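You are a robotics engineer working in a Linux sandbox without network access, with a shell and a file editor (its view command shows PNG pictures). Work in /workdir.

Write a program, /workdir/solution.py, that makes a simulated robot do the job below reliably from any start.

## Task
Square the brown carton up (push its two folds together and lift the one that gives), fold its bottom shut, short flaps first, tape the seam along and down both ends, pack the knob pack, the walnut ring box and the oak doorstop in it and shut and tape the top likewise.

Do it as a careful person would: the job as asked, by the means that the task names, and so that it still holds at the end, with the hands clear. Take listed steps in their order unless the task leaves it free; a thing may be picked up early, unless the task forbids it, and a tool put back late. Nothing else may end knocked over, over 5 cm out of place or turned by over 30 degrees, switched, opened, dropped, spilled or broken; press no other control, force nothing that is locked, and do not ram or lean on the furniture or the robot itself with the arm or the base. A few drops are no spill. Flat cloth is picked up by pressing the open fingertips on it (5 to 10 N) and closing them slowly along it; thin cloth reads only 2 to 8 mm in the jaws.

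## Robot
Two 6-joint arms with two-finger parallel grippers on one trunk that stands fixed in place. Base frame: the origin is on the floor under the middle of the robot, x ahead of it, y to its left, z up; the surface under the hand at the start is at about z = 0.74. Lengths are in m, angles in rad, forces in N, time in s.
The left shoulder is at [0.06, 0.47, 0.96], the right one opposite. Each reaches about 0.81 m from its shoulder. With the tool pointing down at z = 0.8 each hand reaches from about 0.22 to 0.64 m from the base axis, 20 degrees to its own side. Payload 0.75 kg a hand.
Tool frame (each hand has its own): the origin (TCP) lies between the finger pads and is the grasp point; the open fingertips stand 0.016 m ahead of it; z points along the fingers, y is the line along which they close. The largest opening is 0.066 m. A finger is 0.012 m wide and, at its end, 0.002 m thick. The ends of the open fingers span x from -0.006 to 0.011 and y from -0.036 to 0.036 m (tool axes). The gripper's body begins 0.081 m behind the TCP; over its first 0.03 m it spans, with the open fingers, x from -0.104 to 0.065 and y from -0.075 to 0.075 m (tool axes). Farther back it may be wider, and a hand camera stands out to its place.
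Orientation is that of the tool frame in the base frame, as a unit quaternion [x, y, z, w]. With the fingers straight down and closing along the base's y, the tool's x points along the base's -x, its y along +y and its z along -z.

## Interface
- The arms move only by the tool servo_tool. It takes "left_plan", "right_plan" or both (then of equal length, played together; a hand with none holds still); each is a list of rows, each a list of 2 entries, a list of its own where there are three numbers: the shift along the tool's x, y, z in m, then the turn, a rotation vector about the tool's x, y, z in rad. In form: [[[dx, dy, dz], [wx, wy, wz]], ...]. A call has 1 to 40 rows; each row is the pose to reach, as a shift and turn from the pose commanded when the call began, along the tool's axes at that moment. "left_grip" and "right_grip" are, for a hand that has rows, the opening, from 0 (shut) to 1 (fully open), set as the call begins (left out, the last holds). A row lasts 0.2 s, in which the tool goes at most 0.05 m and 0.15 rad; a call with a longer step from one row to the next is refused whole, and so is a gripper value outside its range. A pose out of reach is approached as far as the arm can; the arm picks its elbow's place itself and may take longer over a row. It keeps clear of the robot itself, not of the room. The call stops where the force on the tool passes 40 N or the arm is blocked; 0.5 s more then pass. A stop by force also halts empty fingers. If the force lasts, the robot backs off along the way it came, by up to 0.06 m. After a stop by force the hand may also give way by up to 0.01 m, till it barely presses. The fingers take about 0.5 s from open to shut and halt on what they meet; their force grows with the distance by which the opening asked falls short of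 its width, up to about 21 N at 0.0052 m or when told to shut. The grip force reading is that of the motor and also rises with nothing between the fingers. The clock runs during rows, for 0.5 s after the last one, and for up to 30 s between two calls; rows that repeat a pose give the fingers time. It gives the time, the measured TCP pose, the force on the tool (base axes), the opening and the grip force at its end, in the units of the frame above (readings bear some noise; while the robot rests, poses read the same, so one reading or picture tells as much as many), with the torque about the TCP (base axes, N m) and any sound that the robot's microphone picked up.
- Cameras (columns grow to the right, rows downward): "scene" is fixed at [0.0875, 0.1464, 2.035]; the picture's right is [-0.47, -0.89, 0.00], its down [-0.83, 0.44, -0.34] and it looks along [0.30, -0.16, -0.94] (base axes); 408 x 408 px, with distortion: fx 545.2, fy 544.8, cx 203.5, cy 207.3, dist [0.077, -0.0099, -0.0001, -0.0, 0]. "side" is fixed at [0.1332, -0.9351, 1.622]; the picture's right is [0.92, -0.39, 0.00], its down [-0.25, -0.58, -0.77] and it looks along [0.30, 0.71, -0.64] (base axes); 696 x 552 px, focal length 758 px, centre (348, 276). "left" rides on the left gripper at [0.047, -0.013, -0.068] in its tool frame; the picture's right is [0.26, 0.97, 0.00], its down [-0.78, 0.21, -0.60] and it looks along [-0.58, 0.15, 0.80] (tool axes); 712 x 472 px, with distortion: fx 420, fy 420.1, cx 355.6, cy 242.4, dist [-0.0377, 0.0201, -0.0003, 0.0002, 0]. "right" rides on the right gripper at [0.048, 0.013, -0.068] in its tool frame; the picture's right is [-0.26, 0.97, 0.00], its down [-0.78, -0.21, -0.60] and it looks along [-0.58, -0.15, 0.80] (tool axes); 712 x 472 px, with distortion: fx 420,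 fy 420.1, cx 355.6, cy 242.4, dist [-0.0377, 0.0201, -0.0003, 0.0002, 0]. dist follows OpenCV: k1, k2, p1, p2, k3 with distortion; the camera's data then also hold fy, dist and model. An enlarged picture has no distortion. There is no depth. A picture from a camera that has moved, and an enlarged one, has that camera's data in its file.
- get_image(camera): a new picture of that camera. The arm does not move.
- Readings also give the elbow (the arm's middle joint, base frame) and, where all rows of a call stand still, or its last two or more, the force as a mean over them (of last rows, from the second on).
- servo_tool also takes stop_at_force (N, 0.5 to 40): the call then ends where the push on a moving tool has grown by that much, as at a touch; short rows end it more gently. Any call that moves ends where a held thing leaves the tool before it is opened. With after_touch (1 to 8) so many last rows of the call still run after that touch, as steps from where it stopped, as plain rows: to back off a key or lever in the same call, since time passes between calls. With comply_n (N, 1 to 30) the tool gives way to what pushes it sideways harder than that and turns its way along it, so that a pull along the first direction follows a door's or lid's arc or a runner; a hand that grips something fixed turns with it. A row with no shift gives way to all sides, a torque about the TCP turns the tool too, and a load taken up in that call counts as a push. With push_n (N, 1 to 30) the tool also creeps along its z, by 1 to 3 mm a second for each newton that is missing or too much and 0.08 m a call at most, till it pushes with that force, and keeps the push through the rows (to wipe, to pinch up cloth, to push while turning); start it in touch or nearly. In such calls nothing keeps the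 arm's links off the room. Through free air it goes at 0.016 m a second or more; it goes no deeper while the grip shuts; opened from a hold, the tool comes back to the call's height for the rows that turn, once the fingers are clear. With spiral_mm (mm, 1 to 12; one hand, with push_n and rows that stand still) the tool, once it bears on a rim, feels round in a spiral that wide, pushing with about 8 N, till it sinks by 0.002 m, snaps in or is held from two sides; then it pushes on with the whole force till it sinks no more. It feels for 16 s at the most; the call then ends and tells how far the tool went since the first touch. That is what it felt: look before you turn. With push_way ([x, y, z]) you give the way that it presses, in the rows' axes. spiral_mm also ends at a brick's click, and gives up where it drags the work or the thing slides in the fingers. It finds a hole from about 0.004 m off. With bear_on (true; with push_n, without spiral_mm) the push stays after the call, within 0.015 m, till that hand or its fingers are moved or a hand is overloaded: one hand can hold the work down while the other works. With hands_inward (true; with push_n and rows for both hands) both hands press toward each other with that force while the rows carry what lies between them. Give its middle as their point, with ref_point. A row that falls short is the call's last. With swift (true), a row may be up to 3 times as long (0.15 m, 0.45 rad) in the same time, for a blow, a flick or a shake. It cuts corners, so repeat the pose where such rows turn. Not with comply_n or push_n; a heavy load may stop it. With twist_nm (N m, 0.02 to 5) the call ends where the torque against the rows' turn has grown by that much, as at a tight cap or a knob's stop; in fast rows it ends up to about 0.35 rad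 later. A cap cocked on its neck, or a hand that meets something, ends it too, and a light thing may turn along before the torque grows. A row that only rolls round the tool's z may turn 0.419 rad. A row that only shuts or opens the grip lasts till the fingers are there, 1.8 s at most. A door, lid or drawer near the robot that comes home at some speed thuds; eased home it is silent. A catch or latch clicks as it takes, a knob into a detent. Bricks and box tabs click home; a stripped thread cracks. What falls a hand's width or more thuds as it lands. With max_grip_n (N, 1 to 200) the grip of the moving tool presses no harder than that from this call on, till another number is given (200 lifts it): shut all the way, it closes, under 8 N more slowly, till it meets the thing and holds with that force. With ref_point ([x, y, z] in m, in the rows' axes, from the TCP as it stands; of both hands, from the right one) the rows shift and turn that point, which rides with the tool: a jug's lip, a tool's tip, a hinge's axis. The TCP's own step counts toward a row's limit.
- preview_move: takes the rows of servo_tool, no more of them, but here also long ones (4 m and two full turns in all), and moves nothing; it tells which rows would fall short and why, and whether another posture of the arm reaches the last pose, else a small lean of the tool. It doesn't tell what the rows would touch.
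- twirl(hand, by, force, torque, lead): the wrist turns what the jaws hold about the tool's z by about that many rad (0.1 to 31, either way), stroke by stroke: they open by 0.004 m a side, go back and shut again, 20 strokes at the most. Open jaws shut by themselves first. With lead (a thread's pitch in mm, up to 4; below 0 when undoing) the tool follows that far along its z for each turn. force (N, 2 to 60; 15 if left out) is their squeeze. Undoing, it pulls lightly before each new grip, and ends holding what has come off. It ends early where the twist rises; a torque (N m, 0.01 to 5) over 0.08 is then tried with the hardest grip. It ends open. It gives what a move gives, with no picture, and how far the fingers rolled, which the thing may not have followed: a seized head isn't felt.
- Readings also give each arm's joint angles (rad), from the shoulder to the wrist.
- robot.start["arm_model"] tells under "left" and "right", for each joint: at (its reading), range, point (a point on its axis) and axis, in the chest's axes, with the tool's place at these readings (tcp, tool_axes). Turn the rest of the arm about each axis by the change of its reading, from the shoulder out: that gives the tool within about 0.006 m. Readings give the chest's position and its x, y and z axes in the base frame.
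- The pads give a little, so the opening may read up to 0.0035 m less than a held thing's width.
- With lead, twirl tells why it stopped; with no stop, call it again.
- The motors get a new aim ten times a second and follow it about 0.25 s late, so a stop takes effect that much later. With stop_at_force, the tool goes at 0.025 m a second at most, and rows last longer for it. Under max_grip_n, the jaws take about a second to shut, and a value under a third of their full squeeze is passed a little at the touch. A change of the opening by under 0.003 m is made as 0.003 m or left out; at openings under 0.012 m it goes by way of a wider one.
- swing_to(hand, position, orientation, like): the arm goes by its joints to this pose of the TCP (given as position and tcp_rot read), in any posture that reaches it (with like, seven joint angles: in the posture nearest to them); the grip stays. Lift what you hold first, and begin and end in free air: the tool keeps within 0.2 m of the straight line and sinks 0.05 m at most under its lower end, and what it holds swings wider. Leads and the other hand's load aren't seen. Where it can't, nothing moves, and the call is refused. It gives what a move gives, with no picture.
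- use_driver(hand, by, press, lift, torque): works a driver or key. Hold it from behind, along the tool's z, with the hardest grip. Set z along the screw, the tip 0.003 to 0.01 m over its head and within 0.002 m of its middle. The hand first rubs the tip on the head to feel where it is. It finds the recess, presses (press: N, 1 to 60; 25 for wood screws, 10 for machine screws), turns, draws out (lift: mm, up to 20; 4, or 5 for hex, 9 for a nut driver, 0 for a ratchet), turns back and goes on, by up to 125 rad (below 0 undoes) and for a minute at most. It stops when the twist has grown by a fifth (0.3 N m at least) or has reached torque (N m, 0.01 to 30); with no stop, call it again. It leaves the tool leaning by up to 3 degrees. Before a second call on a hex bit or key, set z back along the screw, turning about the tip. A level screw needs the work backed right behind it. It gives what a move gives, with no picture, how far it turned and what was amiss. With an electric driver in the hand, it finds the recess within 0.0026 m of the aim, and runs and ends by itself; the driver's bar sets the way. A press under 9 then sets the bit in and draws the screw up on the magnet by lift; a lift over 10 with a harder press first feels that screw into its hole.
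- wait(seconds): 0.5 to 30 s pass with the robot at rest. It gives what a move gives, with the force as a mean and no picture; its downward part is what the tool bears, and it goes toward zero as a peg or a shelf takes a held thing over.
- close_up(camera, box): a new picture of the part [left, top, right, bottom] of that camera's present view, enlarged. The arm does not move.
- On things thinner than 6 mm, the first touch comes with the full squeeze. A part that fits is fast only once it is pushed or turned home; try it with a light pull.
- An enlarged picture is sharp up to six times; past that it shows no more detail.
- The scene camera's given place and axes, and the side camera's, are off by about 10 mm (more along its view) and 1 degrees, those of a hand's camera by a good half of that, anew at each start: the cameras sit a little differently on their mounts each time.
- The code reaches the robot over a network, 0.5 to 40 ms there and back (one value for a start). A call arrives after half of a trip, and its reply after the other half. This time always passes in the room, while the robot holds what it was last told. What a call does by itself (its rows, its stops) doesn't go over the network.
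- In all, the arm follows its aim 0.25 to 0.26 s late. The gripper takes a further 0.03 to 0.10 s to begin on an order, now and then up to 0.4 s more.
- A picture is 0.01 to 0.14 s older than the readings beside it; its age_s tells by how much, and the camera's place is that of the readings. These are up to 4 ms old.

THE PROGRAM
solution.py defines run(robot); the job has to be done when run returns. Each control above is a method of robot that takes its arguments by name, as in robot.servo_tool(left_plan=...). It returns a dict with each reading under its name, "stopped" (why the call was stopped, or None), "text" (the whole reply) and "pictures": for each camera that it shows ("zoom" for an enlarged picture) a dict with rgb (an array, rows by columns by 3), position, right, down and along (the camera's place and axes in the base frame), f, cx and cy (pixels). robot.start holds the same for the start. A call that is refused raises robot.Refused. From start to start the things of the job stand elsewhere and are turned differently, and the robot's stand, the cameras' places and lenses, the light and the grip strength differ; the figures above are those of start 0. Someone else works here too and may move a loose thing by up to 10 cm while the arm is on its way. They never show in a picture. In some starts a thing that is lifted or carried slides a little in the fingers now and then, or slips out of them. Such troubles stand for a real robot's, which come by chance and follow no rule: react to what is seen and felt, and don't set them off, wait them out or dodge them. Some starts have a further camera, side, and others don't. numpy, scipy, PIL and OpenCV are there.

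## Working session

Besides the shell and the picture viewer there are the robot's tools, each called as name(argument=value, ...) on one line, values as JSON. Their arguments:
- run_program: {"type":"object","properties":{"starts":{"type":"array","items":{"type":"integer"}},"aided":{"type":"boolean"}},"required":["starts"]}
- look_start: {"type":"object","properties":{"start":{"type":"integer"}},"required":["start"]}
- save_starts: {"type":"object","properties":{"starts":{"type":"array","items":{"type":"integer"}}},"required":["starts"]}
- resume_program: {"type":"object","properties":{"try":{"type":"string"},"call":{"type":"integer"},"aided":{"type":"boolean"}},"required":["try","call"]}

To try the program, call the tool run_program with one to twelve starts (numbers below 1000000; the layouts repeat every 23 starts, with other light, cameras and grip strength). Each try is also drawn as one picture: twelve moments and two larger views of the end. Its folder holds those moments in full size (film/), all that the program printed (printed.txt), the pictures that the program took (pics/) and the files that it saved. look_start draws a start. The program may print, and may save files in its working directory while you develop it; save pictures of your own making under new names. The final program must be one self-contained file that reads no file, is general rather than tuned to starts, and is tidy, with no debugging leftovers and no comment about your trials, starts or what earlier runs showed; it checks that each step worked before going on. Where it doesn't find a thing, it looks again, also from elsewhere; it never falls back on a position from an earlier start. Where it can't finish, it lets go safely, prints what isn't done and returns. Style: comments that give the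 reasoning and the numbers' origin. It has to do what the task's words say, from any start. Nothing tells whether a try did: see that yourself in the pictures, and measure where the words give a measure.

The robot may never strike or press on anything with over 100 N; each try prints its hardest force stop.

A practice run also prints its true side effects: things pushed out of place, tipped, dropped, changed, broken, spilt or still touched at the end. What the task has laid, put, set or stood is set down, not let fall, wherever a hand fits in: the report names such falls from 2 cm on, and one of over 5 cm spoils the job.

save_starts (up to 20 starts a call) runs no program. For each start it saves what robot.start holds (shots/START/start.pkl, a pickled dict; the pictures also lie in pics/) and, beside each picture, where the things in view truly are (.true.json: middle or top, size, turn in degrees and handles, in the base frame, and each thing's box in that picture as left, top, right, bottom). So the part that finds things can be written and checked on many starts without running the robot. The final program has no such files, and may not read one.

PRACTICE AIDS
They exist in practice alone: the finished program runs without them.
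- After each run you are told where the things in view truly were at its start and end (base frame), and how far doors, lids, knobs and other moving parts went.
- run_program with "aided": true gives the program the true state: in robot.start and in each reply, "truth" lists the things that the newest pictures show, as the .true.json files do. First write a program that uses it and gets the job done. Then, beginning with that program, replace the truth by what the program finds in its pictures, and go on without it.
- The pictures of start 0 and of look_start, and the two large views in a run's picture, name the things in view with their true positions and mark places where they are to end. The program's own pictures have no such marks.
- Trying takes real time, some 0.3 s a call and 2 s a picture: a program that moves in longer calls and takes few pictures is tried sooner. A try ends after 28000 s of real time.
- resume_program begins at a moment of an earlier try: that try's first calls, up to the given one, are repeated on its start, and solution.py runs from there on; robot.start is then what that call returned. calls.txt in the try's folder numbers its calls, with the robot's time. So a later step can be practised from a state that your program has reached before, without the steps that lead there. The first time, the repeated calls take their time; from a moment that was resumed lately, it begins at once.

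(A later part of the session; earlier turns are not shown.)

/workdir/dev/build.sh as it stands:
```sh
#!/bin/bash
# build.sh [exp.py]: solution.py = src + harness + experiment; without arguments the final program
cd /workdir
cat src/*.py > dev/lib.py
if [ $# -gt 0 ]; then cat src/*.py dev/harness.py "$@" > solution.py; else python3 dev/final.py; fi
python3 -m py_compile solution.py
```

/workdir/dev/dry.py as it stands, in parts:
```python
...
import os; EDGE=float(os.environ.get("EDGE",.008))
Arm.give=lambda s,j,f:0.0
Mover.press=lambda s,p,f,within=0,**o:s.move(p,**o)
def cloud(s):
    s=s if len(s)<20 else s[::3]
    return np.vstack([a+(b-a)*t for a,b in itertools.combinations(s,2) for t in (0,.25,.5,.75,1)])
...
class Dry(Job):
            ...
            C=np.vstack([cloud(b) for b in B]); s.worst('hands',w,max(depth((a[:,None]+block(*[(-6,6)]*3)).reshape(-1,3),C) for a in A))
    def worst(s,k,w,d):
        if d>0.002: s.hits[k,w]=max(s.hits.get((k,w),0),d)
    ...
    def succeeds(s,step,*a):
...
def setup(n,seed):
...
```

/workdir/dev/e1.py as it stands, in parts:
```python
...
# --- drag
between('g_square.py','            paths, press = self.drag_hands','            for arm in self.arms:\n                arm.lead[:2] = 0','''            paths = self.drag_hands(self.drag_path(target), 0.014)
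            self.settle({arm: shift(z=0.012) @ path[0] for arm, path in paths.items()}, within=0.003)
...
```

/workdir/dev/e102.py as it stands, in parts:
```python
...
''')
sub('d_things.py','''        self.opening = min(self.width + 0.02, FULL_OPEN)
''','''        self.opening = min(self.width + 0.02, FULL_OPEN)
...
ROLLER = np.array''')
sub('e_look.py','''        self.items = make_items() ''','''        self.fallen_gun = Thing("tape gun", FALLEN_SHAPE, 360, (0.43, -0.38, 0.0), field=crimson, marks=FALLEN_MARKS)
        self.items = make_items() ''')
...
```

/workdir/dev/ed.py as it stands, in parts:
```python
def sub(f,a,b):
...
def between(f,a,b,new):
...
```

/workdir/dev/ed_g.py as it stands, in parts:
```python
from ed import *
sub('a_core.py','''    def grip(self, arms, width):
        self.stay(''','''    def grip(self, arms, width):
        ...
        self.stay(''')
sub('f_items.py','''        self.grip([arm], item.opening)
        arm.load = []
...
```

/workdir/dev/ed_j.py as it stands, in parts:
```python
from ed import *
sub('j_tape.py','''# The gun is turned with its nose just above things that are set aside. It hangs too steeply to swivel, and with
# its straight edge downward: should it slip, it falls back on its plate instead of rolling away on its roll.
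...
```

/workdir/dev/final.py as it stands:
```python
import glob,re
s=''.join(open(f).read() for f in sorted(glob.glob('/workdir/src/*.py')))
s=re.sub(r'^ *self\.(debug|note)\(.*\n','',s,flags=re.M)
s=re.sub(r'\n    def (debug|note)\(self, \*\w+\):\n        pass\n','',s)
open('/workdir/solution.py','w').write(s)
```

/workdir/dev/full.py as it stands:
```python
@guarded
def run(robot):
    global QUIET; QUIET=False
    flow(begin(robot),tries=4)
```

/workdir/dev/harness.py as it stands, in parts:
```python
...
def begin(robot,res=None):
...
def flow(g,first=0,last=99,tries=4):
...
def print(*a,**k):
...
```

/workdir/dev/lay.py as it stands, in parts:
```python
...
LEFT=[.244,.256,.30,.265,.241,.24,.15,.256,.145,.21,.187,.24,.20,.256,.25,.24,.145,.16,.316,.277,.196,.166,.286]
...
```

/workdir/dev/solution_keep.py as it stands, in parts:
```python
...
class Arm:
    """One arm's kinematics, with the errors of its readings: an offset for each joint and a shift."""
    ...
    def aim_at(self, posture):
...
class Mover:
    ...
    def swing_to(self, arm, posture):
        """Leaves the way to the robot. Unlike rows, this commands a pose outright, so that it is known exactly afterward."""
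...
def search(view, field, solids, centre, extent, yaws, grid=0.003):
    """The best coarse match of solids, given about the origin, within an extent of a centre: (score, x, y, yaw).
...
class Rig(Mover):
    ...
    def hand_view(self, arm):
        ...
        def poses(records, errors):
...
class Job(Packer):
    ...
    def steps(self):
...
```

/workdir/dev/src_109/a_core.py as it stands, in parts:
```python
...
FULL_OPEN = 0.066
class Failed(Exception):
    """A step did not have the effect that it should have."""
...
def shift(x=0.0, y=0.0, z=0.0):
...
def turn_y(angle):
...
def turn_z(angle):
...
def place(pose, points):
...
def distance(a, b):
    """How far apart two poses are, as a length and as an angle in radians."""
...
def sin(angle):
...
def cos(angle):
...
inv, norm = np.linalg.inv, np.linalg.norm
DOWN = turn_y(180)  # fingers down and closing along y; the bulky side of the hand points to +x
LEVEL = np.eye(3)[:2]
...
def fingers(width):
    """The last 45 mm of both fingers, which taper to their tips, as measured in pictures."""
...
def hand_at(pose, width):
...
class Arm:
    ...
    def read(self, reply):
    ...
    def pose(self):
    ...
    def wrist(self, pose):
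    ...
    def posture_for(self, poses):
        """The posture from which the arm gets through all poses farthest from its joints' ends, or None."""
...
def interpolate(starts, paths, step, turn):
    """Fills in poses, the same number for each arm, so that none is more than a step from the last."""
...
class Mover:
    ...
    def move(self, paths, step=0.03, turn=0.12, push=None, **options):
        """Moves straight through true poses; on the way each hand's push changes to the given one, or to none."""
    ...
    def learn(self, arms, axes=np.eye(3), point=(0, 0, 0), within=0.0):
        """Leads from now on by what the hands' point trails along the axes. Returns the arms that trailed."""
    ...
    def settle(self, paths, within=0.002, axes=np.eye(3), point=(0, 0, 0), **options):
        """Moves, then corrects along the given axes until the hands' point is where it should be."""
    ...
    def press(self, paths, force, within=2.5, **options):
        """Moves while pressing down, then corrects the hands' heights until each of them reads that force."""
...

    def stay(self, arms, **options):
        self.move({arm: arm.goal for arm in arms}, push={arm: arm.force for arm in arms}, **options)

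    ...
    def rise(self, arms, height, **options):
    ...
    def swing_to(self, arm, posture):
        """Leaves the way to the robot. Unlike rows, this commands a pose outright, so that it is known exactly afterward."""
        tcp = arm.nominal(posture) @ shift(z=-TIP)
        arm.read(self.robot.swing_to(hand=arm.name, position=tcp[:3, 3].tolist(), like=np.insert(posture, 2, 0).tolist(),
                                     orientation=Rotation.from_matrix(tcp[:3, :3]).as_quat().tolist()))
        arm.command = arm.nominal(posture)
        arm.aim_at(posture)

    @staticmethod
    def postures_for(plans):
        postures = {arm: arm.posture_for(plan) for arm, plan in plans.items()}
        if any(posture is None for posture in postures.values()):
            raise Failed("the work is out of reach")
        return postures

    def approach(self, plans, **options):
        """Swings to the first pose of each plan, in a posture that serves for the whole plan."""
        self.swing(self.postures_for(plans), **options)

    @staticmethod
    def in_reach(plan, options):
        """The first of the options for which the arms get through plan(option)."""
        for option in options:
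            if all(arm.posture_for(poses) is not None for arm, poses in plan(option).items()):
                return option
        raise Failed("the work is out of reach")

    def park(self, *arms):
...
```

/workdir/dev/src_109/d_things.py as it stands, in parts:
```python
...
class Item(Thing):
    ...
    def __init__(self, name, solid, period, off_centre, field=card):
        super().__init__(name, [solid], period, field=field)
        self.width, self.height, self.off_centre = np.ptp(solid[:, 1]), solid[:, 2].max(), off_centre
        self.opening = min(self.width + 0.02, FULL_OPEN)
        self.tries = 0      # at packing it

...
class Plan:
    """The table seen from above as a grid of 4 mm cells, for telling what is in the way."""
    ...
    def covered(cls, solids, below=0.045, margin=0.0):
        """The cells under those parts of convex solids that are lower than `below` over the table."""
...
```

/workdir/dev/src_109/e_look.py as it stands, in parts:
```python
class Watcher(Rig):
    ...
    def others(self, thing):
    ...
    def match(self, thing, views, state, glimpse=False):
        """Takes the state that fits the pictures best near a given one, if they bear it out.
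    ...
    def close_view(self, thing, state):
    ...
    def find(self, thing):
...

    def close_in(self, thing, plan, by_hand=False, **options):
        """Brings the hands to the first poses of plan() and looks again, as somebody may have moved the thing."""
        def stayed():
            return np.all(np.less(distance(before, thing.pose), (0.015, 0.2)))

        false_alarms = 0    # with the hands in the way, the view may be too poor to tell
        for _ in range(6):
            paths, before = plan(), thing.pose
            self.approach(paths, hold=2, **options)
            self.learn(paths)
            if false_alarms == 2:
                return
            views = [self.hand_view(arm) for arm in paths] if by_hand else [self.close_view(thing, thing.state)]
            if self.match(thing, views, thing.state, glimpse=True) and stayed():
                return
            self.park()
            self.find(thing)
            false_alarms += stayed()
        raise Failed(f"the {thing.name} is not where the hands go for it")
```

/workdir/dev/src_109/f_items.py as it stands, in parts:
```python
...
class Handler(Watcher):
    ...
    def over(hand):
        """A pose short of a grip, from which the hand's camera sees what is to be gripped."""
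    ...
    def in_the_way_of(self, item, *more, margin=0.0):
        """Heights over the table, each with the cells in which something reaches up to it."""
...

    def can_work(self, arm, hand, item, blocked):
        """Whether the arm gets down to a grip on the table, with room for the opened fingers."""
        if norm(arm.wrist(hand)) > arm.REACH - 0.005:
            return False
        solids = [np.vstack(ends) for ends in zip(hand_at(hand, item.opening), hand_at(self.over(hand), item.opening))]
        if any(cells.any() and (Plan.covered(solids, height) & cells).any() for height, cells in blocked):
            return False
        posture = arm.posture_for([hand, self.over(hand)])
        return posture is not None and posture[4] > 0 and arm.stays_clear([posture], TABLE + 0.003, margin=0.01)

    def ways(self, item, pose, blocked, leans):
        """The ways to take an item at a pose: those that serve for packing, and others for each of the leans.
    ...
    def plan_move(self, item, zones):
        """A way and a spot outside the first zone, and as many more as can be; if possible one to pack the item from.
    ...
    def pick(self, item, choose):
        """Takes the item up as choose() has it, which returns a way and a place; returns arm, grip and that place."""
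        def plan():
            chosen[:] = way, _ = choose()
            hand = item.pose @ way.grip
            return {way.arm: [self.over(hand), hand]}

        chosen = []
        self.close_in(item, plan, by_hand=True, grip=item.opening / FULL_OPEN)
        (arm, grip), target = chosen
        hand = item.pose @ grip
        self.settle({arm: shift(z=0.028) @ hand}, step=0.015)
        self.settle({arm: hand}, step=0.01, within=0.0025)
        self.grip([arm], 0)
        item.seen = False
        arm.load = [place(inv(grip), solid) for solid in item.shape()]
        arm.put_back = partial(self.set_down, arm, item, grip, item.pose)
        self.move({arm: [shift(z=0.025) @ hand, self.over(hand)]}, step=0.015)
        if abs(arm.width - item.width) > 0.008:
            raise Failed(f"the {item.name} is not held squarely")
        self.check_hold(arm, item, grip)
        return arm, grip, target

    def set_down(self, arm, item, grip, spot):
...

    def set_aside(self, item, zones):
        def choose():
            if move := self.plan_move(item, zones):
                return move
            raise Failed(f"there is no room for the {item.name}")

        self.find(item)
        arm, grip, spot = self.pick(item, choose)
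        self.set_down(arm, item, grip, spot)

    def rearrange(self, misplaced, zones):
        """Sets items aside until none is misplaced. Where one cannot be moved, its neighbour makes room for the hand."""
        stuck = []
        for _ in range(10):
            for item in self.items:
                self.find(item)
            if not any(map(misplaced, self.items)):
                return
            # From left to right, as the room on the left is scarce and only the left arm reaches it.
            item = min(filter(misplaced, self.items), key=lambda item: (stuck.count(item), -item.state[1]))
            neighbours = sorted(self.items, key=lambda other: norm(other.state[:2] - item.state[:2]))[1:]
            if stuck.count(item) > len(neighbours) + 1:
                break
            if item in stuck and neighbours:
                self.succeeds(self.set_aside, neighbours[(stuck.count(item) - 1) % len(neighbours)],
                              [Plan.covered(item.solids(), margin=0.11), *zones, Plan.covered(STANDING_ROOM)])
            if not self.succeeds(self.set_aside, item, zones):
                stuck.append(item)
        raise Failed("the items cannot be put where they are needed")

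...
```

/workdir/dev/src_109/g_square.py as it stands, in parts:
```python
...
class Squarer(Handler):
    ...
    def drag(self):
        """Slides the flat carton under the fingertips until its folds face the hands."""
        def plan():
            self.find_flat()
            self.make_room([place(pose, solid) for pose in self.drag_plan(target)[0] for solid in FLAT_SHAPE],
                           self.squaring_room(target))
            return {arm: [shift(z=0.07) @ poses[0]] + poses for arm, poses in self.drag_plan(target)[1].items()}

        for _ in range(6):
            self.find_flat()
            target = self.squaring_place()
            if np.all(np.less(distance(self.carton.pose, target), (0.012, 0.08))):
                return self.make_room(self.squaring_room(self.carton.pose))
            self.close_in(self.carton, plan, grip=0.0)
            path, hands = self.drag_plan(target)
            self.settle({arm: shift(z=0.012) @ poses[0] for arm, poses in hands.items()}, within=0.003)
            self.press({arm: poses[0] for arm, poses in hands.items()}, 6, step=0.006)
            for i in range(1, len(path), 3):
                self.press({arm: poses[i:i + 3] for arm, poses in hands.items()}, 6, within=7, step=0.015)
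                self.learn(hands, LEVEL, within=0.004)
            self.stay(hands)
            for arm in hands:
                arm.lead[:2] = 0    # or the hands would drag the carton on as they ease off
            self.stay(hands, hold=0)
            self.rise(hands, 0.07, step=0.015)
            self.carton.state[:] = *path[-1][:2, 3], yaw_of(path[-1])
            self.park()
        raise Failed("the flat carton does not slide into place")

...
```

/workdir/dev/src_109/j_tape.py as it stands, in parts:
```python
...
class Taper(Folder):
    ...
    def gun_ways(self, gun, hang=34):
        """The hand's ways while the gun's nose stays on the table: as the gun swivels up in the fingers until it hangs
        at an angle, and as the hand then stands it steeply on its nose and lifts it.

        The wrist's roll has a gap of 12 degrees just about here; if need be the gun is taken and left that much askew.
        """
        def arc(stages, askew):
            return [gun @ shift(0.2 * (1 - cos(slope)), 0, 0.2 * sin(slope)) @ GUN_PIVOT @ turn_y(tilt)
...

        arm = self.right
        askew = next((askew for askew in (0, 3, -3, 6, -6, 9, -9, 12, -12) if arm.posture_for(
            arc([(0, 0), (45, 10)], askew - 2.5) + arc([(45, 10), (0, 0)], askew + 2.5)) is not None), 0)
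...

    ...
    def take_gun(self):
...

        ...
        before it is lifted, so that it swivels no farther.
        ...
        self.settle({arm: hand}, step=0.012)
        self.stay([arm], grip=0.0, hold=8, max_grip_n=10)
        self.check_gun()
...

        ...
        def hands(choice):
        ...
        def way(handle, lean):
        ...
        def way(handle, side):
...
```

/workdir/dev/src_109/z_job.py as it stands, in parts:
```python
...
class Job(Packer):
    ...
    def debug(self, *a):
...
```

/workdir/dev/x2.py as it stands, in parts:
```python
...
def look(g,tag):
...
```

```bash
cd /workdir/dev; cat ed.py; cat > ed_k.py <<'EOF'
from ed import *
between('e_look.py', '    def close_in(', '        raise Failed(f"the {thing.name} is not where', '''    def close_in(self, thing, plan, by_hand=False, nearer=None, **options):
        """Brings the hands to the first poses of plan() and looks again, as somebody may have moved the thing.

        nearer() takes a hand on from there to just over the thing, for a last look.
        """
        def stayed():
            return np.all(np.less(distance(before, thing.pose), (0.015, 0.2)))

        def in_view():
            views = [self.hand_view(arm) for arm in paths] if by_hand else [self.close_view(thing, thing.state)]
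            return self.match(thing, views, thing.state, glimpse=True) and stayed()

        false_alarms = 0    # with the hands in the way, the view may be too poor to tell
        for _ in range(6):
            paths, before = plan(), thing.pose
            self.approach(paths, hold=2, **options)
            self.learn(paths)
            if false_alarms == 2 or in_view():
                if nearer is None:
                    return
                nearer()
                state = thing.state
                if false_alarms or in_view():
                    thing.state = state     # the last look shows too little of it to improve on that
                    return
                self.debug("late")
                self.move({arm: path[0] for arm, path in paths.items()})
            self.park()
            self.find(thing)
            false_alarms += stayed()
''')
sub('a_core.py', '''    def stay(self, arms, **options):''', '''    def slide(self, hands):
        """Drags what lies under the shut fingertips along their ways, and lifts them off it."""
        self.settle({arm: shift(z=0.012) @ poses[0] for arm, poses in hands.items()}, within=0.003)
        self.press({arm: poses[0] for arm, poses in hands.items()}, 6, step=0.006)
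        for i in range(1, max(map(len, hands.values())), 3):
            self.press({arm: poses[i:i + 3] for arm, poses in hands.items()}, 6, within=7, step=0.015)
            self.learn(hands, LEVEL, within=0.004)
        self.stay(hands)
        for arm in hands:
            arm.lead[:2] = 0    # or the hands would drag it on as they ease off
        self.stay(hands, hold=0)
        self.rise(hands, 0.07, step=0.015)

    def lower(self, arm, pose, **options):
        """Lowers the open fingers round a thing. If one has landed on it, shutting them would roll it over."""
        self.settle({arm: pose}, **options)
        if arm.pose[2, 3] - pose[2, 3] > 0.005 and arm.pressure > 10:
            raise Failed("a finger has landed on something")

    def stay(self, arms, **options):''')
between('g_square.py', '            self.settle({arm: shift(z=0.012) @ poses[0]', '            self.carton.state[:] =', '            self.slide(hands)\n')
sub('d_things.py', '''        self.opening = min(''', '''        self.middle = np.array([0, 0, np.interp(0, *solid[solid[:, 2] > 0, ::2].T)])     # of its top
        self.opening = min(''')
between('f_items.py', '    def can_work(', '        posture = arm.posture_for([hand, self.over', '''    @staticmethod
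    def has_room(start, end, width, blocked):
        """Whether a hand passes from one pose to another without meeting anything."""
        solids = [np.vstack(ends) for ends in zip(hand_at(start, width), hand_at(end, width))]
        return not any(cells.any() and (Plan.covered(solids, height) & cells).any() for height, cells in blocked)

    def can_work(self, arm, hand, item, blocked):
        """Whether the arm gets down to a grip on the table, with room for the opened fingers."""
        if norm(arm.wrist(hand)) > arm.REACH - 0.005 or not self.has_room(self.over(hand), hand, item.opening, blocked):
            return False
''')
between('f_items.py', '        chosen = []\n', '        self.grip([arm], 0)', '''        def nearer():
            arm, grip = chosen[0]
            self.settle({arm: shift(z=0.028) @ item.pose @ grip}, step=0.015)

        chosen = []
        self.close_in(item, plan, by_hand=True, nearer=nearer, grip=item.opening / FULL_OPEN)
        (arm, grip), target = chosen
        hand = item.pose @ grip
        self.lower(arm, hand, step=0.01, within=0.0025)
''')
between('f_items.py', '    def set_aside(', '    def rearrange(', '''    def rake_plan(self, item):
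        """The shortest pull with a fingertip on the item that brings it to where it can be gripped: the arm and its way."""
        def hand(arm, tip, lean):
            outward = np.degrees(np.arctan2(*(tip - arm.shoulder)[1::-1]))
            return shift(*tip) @ turn_z(outward) @ turn_y(-lean) @ DOWN @ shift(x=-0.0085)

        blocked, taken = self.in_the_way_of(item, margin=0.005), Plan.covered(self.others(item), 1.0, 0.01)
        taken &= ~Plan.covered(item.solids(), margin=0.006)     # it may start close to something
        for length, heading in itertools.product(np.arange(0.04, 0.21, 0.02), (180, 160, 200, 140, 220, 120, 240)):
            pull = length * np.array([cos(heading), sin(heading), 0])
            start, end = item.solids()[0], item.solids()[0] + pull
            if (Plan.covered([np.vstack([start, end])]) & taken).any() or (Plan.covered([end]) & ~self.table).any():
                continue
            # It may lag behind the fingertip, which bears a little behind its middle so that it does not tip.
            if not all(any(self.ways(item, shift(*share * pull) @ item.pose, blocked, (0,))) for share in (1, 0.8)):
                continue
            tip = place(item.pose, item.middle) - 0.005 * pull / length
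            for lean, arm in itertools.product((40, 50, 60), self.arms):    # the more it leans, the farther it reaches
                ends = [hand(arm, tip, lean), hand(arm, tip + pull, 30)]
                if (max(norm(arm.wrist(pose)) for pose in ends) < arm.REACH - 0.01 and self.has_room(*ends, 0, blocked)
                        and arm.posture_for(ends) is not None):
                    return arm, ends[:1] + interpolate({0: ends[0]}, {0: ends[1:]}, 0.015, 0.1)[0]
        raise Failed(f"there is no way to get at the {item.name}")

    def rake(self, item):
        """Draws in an item that no grip gets at. The hand goes out to it in a straight line, as the leaflets are near."""
        def plan():
            chosen[:] = arm, path = self.rake_plan(item)
            return {arm: [shift(z=0.07) @ path[-1], shift(z=0.05) @ path[0], *path]}

        def nearer():
            arm, path = chosen
            self.settle({arm: [shift(z=high) @ path[0] for high in (0.05, 0.025)]}, within=0.004)

        chosen = []
        self.close_in(item, plan, nearer=nearer, grip=0.0)
        arm, path = chosen
        self.slide({arm: path})
        item.state[:2] += (path[-1] - path[0])[:2, 3]
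        self.park(arm)

    def set_aside(self, item, zones):
        def choose():
            if move := self.plan_move(item, zones):
                return move
            raise Failed(f"there is no room for the {item.name}")

        self.find(item)
        if any(self.ways(item, item.pose, self.in_the_way_of(item), (0, 15, -15))):
            arm, grip, spot = self.pick(item, choose)
            self.set_down(arm, item, grip, spot)
        else:
            self.rake(item)

''')
between('j_tape.py', '''        arm = self.right
        self.close_in(self.gun, lambda''', '        self.stay([arm], grip=0.0, hold=8', '''        def nearer():
            swivel, _ = self.gun_ways(self.gun.pose)
            self.approach({arm: [shift(z=0.1) @ swivel[0], *swivel]})
            self.settle({arm: shift(z=0.05) @ swivel[0]})

        arm = self.right
        self.close_in(self.gun, lambda: {arm: [shift(0.03, 0, 0.16) @ self.gun_ways(self.gun.pose)[0][0]]},
                      by_hand=True, nearer=nearer, grip=0.75)
        swivel, steepen = self.gun_ways(self.gun.pose)
        self.lower(arm, swivel[0], step=0.012)
''')
EOF
PYTHONPATH=. python3 ed_k.py; cd ..; diff -r src dev/src_109 | grep -c '^[<>]'; sed -n 55,75p src/j_tape.py; sed -n 92,104p src/g_square.py
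# residual heights and forces just before the jaws shut, in earlier traces
python3 - <<'EOF'
import glob,re,numpy as np
G=[];P=[]
for f in glob.glob('/workdir/runs/10[0-5]_*/trace.txt')+glob.glob('/workdir/runs/9[5-9]_*/trace.txt'):
    L=open(f).read().splitlines()
    for i,l in enumerate(L[1:],1):
        if ('take_gun<' in l and 'settle' not in l or 'grip<pick' in l) and re.search(r'catch_up|settle',L[i-1]):
            m=re.search(r' [lr] \[(.*?)\] c\[.*?\] F\[(.*?)\] w(\d+)',L[i-1])
            if m and int(m[3])>40: (P if 'pick' in l else G).append((int(m[1].split()[2]),int(m[2].split()[2])))
for A in (G,P):
    A=np.array(A); print(len(A),np.percentile(A[:,0],[0,5,50,95,100]),np.sort(A[:,1])[-12:], A[A[:,1]>11])
EOF
```

```text
def sub(f,a,b):
    f='/workdir/src/'+f.removesuffix('.py')+'.py'; s=open(f).read(); assert s.count(a)==1,(f,a,s.count(a)); open(f,'w').write(s.replace(a,b))
def between(f,a,b,new):
    f='/workdir/src/'+f.removesuffix('.py')+'.py'; s=open(f).read(); assert s.count(a)==1,(f,a,s.count(a)); i=s.index(a); j=s.index(b,i) if b else len(s); open(f,'w').write(s[:i]+new+s[j:])
137
        def nearer():
            swivel, _ = self.gun_ways(self.gun.pose)
            self.approach({arm: [shift(z=0.1) @ swivel[0], *swivel]})
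            self.settle({arm: shift(z=0.05) @ swivel[0]})

        arm = self.right
        self.close_in(self.gun, lambda: {arm: [shift(0.03, 0, 0.16) @ self.gun_ways(self.gun.pose)[0][0]]},
                      by_hand=True, nearer=nearer, grip=0.75)
        swivel, steepen = self.gun_ways(self.gun.pose)
        self.lower(arm, swivel[0], step=0.012)
        self.stay([arm], grip=0.0, hold=8, max_grip_n=10)
        self.check_gun()
        if self.gun_home is None or not (self.gun_away or self.gun_is_home()):      # somebody else may have moved it
            self.gun_home = self.gun.pose
        self.held, self.gun.seen, self.gun_away = GUN_HANG, False, True
        arm.load, arm.put_back = [place(inv(self.held), solid) for solid in WHOLE_GUN], self.put_gun_back
        self.settle({arm: swivel}, step=0.02, within=0.005, hold=3)
        self.stay([arm], grip=0.0, hold=4, max_grip_n=200)
        self.move({arm: steepen}, step=0.02)

    def see_gun(self, swivels=(0,), twist=0.02):

        for _ in range(6):
            self.find_flat()
            target = self.squaring_place()
            if np.all(np.less(distance(self.carton.pose, target), (0.012, 0.08))):
                return self.make_room(self.squaring_room(self.carton.pose))
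            self.close_in(self.carton, plan, grip=0.0)
            path, hands = self.drag_plan(target)
            self.slide(hands)
            self.carton.state[:] = *path[-1][:2, 3], yaw_of(path[-1])
            self.park()
        raise Failed("the flat carton does not slide into place")

121 [758. 758. 760. 761. 763.] [2 2 2 2 2 2 2 2 2 2 2 3] []
297 [749.  759.8 765.  771.  778. ] [3 3 3 3 3 3 3 3 3 3 3 4] []
```

```bash
cd /workdir; dev/build.sh dev/full.py; cd dev; cat > rk.py <<'EOF'
from dry import *
def case(a):
    n,which,st=a; t=time.time(); g=setup(n,0); g.stand=1 if st[0]>.6 else g.stand
    _r=g.rake
    def rake(it):
        s0=it.state.copy(); g.cur=it; _r(it); g.log.append('R%s'%np.round((it.state-s0)[:2],2))
    g.rake=rake
    for name,step in list(g.steps())[2:6]:
        if not any(g.succeeds(step) for _ in range(2)): print('early fail'); return
    g.hits={}; g.log=[]
    it=g.items[which]; it.state=np.array(st,float)
    if (Plan.covered(it.solids())&Plan.covered(g.others(it),1,.005)).any() or np.vstack(it.solids())[:,1].max()>LEFT[n]: print(a,'overlap'); return
    for name,step in list(g.steps())[6:9]:
        if not any(g.succeeds(step) for _ in range(3)): g.log.append('NOT DONE '+name); break
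        g.log.append('|')
    print(n,which,np.round(st,2),'%.0fs'%(time.time()-t),''.join(g.log),*['\n    x %s %s %.0f'%(*k,d*1e3) for k,d in g.hits.items()],flush=True)
if __name__=='__main__':
    from multiprocessing import Pool
    r=np.random.default_rng(int(sys.argv[1]))
    C=[(14,0,(.67,.107,-89)),(15,0,(.593,.11,59))]+[(int(r.integers(23)),int(r.integers(3)),(r.uniform(.55,.68),r.uniform(-.3,.15),r.uniform(0,360))) for _ in range(int(sys.argv[2]))]
    Pool(2).map(case,C,1)
EOF
time OMP_NUM_THREADS=1 python3 rk.py 0 20
```

```text
14 0 [  0.67   0.11 -89.  ] 12s o|kR[-0.08 -0.  ]k|w|
15 0 [ 0.59  0.11 59.  ] 19s o|kR[-0.1 -0. ]k|ww|
19 1 [ 0.59 -0.28  5.95] 9s k|oo|w|
4 2 [  0.67  -0.03 262.62] 14s k|o|wR[-0.09 -0.15]w|
2 2 [  0.62  -0.17 152.17] 20s k|o|ww|
(14, 1, (0.6715594150924099, 0.06713409935468945, 0.9858600612533142)) overlap
(9, 2, (0.5543661247897104, 0.02834495089347483, 63.23602341692124)) overlap
(5, 1, (0.5998780820540449, 0.14874447110514494, 353.1007219594428)) overlap
20 0 [  0.64  -0.06 111.69] 21s kR[-0.12 -0.1 ]k|oo|w|
9 1 [  0.67   0.12 128.81] 19s kk|oR[-0.08 -0.  ]o|w|
17 1 [  0.67  -0.2  224.35] 11s k|oo|w|
15 1 [  0.59  -0.03 121.65] 21s kk|oo|ww|
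1 0 [ 0.66  0.05 86.17] 15s o|kR[-0.09  0.03]k|w|
18 2 [ 0.56 -0.15 54.1 ] 10s o|k|w|
19 1 [ 0.65 -0.2  18.73] 11s k|oR[-0.08  0.  ]o|w|
20 0 [  0.64  -0.21 339.16] 18s kk|oo|w|
(13, 1, (0.5758066957862032, -0.25916112947139514, 208.91965895526624)) overlap
1 1 [  0.56  -0.02 333.78] 18s kk|oo|w|
9 1 [  0.67  -0.08 153.08] 14s k|oR[-0.14 -0.11]o|w|multiprocessing.pool.RemoteTraceback: 
"""
Traceback (most recent call last):
  File "/workdir/dev/rk.py", line 14, in case
    if not any(g.succeeds(step) for _ in range(3)): g.log.append('NOT DONE '+name); break
           ~~~^^^^^^^^^^^^^^^^^^^^^^^^^^^^^^^^^^^^
  File "/workdir/dev/rk.py", line 14, in <genexpr>
    if not any(g.succeeds(step) for _ in range(3)): g.log.append('NOT DONE '+name); break
               ~~~~~~~~~~^^^^^^
  File "/workdir/dev/dry.py", line 70, in succeeds
    return Job.succeeds(s,f,*a)
           ~~~~~~~~~~~~^^^^^^^^
  File "/workdir/dev/lib.py", line 2264, in succeeds
    step(*arguments)
    ~~~~^^^^^^^^^^^^
  File "/workdir/dev/dry.py", line 66, in f
    try: step(*a)
         ~~~~^^^^
  File "/workdir/dev/lib.py", line 2207, in pack
    arm, grip, _ = self.pick(item, choose)
                   ~~~~~~~~~^^^^^^^^^^^^^^
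  File "/workdir/dev/dry.py", line 46, in pick
    def pick(s,item,choose): s.cur=item; s.log.append(item.name[0]); return Job.pick(s,item,choose)
                                                                            ~~~~~~~~^^^^^^^^^^^^^^^
  File "/workdir/dev/lib.py", line 1244, in pick
    self.close_in(item, plan, by_hand=True, nearer=nearer, grip=item.opening / FULL_OPEN)
    ~~~~~~~~~~~~~^^^^^^^^^^^^^^^^^^^^^^^^^^^^^^^^^^^^^^^^^^^^^^^^^^^^^^^^^^^^^^^^^^^^^^^^
  File "/workdir/dev/lib.py", line 1055, in close_in
    paths, before = plan(), thing.pose
                    ~~~~^^
  File "/workdir/dev/lib.py", line 1235, in plan
    chosen[:] = way, _ = choose()
                         ~~~~~~^^
  File "/workdir/dev/lib.py", line 2196, in choose
    self.rearrange(lambda other: other is item and not any(self.packing_ways(item)), [])
    ~~~~~~~~~~~~~~^^^^^^^^^^^^^^^^^^^^^^^^^^^^^^^^^^^^^^^^^^^^^^^^^^^^^^^^^^^^^^^^^^^^^^
  File "/workdir/dev/lib.py", line 1341, in rearrange
    if not self.succeeds(self.set_aside, item, zones):
           ~~~~~~~~~~~~~^^^^^^^^^^^^^^^^^^^^^^^^^^^^^
  File "/workdir/dev/dry.py", line 70, in succeeds
    return Job.succeeds(s,f,*a)
           ~~~~~~~~~~~~^^^^^^^^
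  File "/workdir/dev/lib.py", line 2270, in succeeds
    self.let_go()
    ~~~~~~~~~~~^^
  File "/workdir/dev/lib.py", line 2241, in let_go
    arm.read(reply)
    ~~~~~~~~^^^^^^^
  File "/workdir/dev/lib.py", line 152, in read
    self.joints = np.delete(reply[self.name + "_joint angles"], 2)
                            ~~~~~^^^^^^^^^^^^^^^^^^^^^^^^^^^^^
TypeError: 'NoneType' object is not subscriptable
"""

The above exception was the direct cause of the following exception:

Traceback (most recent call last):
  File "/workdir/dev/rk.py", line 21, in <module>
    Pool(2).map(case,C,1)
    ~~~~~~~~~~~^^^^^^^^^^
TypeError: 'NoneType' object is not subscriptable

real	2m33.316s
user	5m2.250s
sys	0m0.440s
```

```bash
cd /workdir/dev; python3 - <<'EOF'
s=open('dry.py').read()
s=s.replace("Arm.give=lambda s,j,f:0.0\n","Arm.give=lambda s,j,f:0.0\n_read=Arm.read\nArm.read=lambda s,r:r and _read(s,r)\n")
s=s.replace("    def worst(s,","    def swing_to(s,arm,posture): arm.aim_at(posture)\n    def worst(s,")
open('dry.py','w').write(s)
EOF
python3 lay.py | cut -c1-200 | sed 's/np.float64//g'
cat > e110.py <<'EOF'
@guarded
def run(robot):
    g=begin(robot); flow(g,0,2); R=g.robot
    def true(it):
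        R.get_image(camera='scene'); t=R.T[it.name]; return np.round(t['centre'],3),t['yaw'],t.get('tilt')
    foot=min(t['centre'][0] for n,t in R.T.items() if 'leaflet' in n)-.085; print('foot',foot,'far',g.left.far)
    def hand(arm, tip, lean):
        outward = np.degrees(np.arctan2(*(tip - arm.shoulder)[1::-1]))
        return shift(*tip) @ turn_z(outward) @ turn_y(-lean) @ DOWN @ shift(x=-0.0085)
    def push_out(it):
        g.find(it); tip=place(it.pose,it.middle); taken=Plan.covered(g.others(it),1.0,0.008); blocked=g.in_the_way_of(it,margin=.005)
        for x,dy in itertools.product(np.arange(min(foot-.075,.67),tip[0]+.02,-.02),(0,-.03,.03,-.06)):
            pull=np.array([x-tip[0],dy,0]); S=it.solids()[0]
            if (Plan.covered([np.vstack([S,S+pull])])&taken).any() or (dy>0 and (Plan.covered([S+(0,dy,0)])&~g.table).any()): continue
            for lean,arm in itertools.product((40,50,60),g.arms):
                ends=[hand(arm,tip,30),hand(arm,tip+pull,lean)]
                if max(norm(arm.wrist(p)) for p in ends)<arm.REACH-.01 and g.has_room(*ends,0,blocked) and arm.posture_for(ends) is not None:
                    path=ends[:1]+interpolate({0:ends[0]},{0:ends[1:]},.015,.1)[0]
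                    g.approach({arm:[shift(z=.07)@path[0],*path]},grip=0.0); g.learn([arm]); g.slide({arm:path}); g.move({arm:shift(z=.07)@path[0]}); g.park(arm)
                    it.state[:2]+=pull[:2]; print(R.n,'OUT',it.name,'want',it.state.round(3),'true',*true(it)); return
        print('no push',it.name)
    def pull_in(it):
        g.find(it); print(R.n,'at',it.name,it.state.round(3),'ways',any(g.ways(it,it.pose,g.in_the_way_of(it),(0,15,-15))))
        arm,path=g.rake_plan(it); print('  plan',arm.name,(path[-1]-path[0])[:2,3].round(3),'lean %.0f'%np.degrees(np.arccos(-path[0][2,2])))
        g.rake(it); print(R.n,'IN',it.name,'want',it.state.round(3),'true',*true(it))
    for it in sorted(g.items,key=lambda it:-it.state[0]):
        g.succeeds(push_out,it); g.succeeds(pull_in,it); g.succeeds(g.set_aside,it,[])
EOF
cd ..; dev/build.sh dev/e110.py
```

```text
0 [(0.618), (0.375), (0.45), (0.634)] 0.616 0.669 [0.42, 0.193, 0.265]
1 [(0.596), (0.625), (0.453), (0.396)] 0.621 False False
2 [(0.472), (0.584), (0.403), (0.432)] 0.621 False False
3 [(0.629), (0.552), (0.531), (0.352)] 0.625 False False
4 [(0.6), (0.487), (0.567), (0.34)] 0.619 0.666 [0.42, 0.193, 0.265]
5 [(0.553), (0.612), (0.501), (0.427)] 0.584 0.65 [0.42, 0.193, 0.265]
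6 [(0.451), (0.566), (0.546), (0.396)] 0.577 0.621 [0.42, 0.193, 0.265]
7 [(0.504), (0.509), (0.539), (0.357)] 0.621 False False
8 [(0.511), (0.583), (0.407), (0.59)] 0.586 0.619 [0.42, 0.193, 0.265]
9 [(0.62), (0.475), (0.552), (0.425)] 0.635 False False
10 [(0.626), (0.576), (0.517), (0.356)] 0.614 0.657 [0.42, 0.193, 0.265]
11 [(0.602), (0.628), (0.523), (0.387)] 0.621 False False
12 [(0.573), (0.54), (0.391), (0.583)] 0.621 False False
13 [(0.504), (0.581), (0.487), (0.428)] 0.594 0.634 [0.42, 0.193, 0.265]
14 [(0.571), (0.637), (0.523), (0.41)] 0.66 0.734 [0.42, 0.193, 0.265]
15 [(0.607), (0.617), (0.499), (0.349)] 0.628 False False
16 [(0.504), (0.481), (0.364), (0.362)] 0.621 False False
17 [(0.529), (0.631), (0.527), (0.345)] 0.622 0.665 [0.42, 0.193, 0.265]
18 [(0.589), (0.486), (0.526), (0.355)] 0.579 0.625 [0.42, 0.193, 0.265]
19 [(0.601), (0.547), (0.506), (0.621)] 0.621 False False
20 [(0.554), (0.658), (0.601), (0.359)] 0.621 False False
21 [(0.496), (0.429), (0.542), (0.354)] 0.621 False False
22 [(0.516), (0.598), (0.392), (0.611)] 0.621 False False
```

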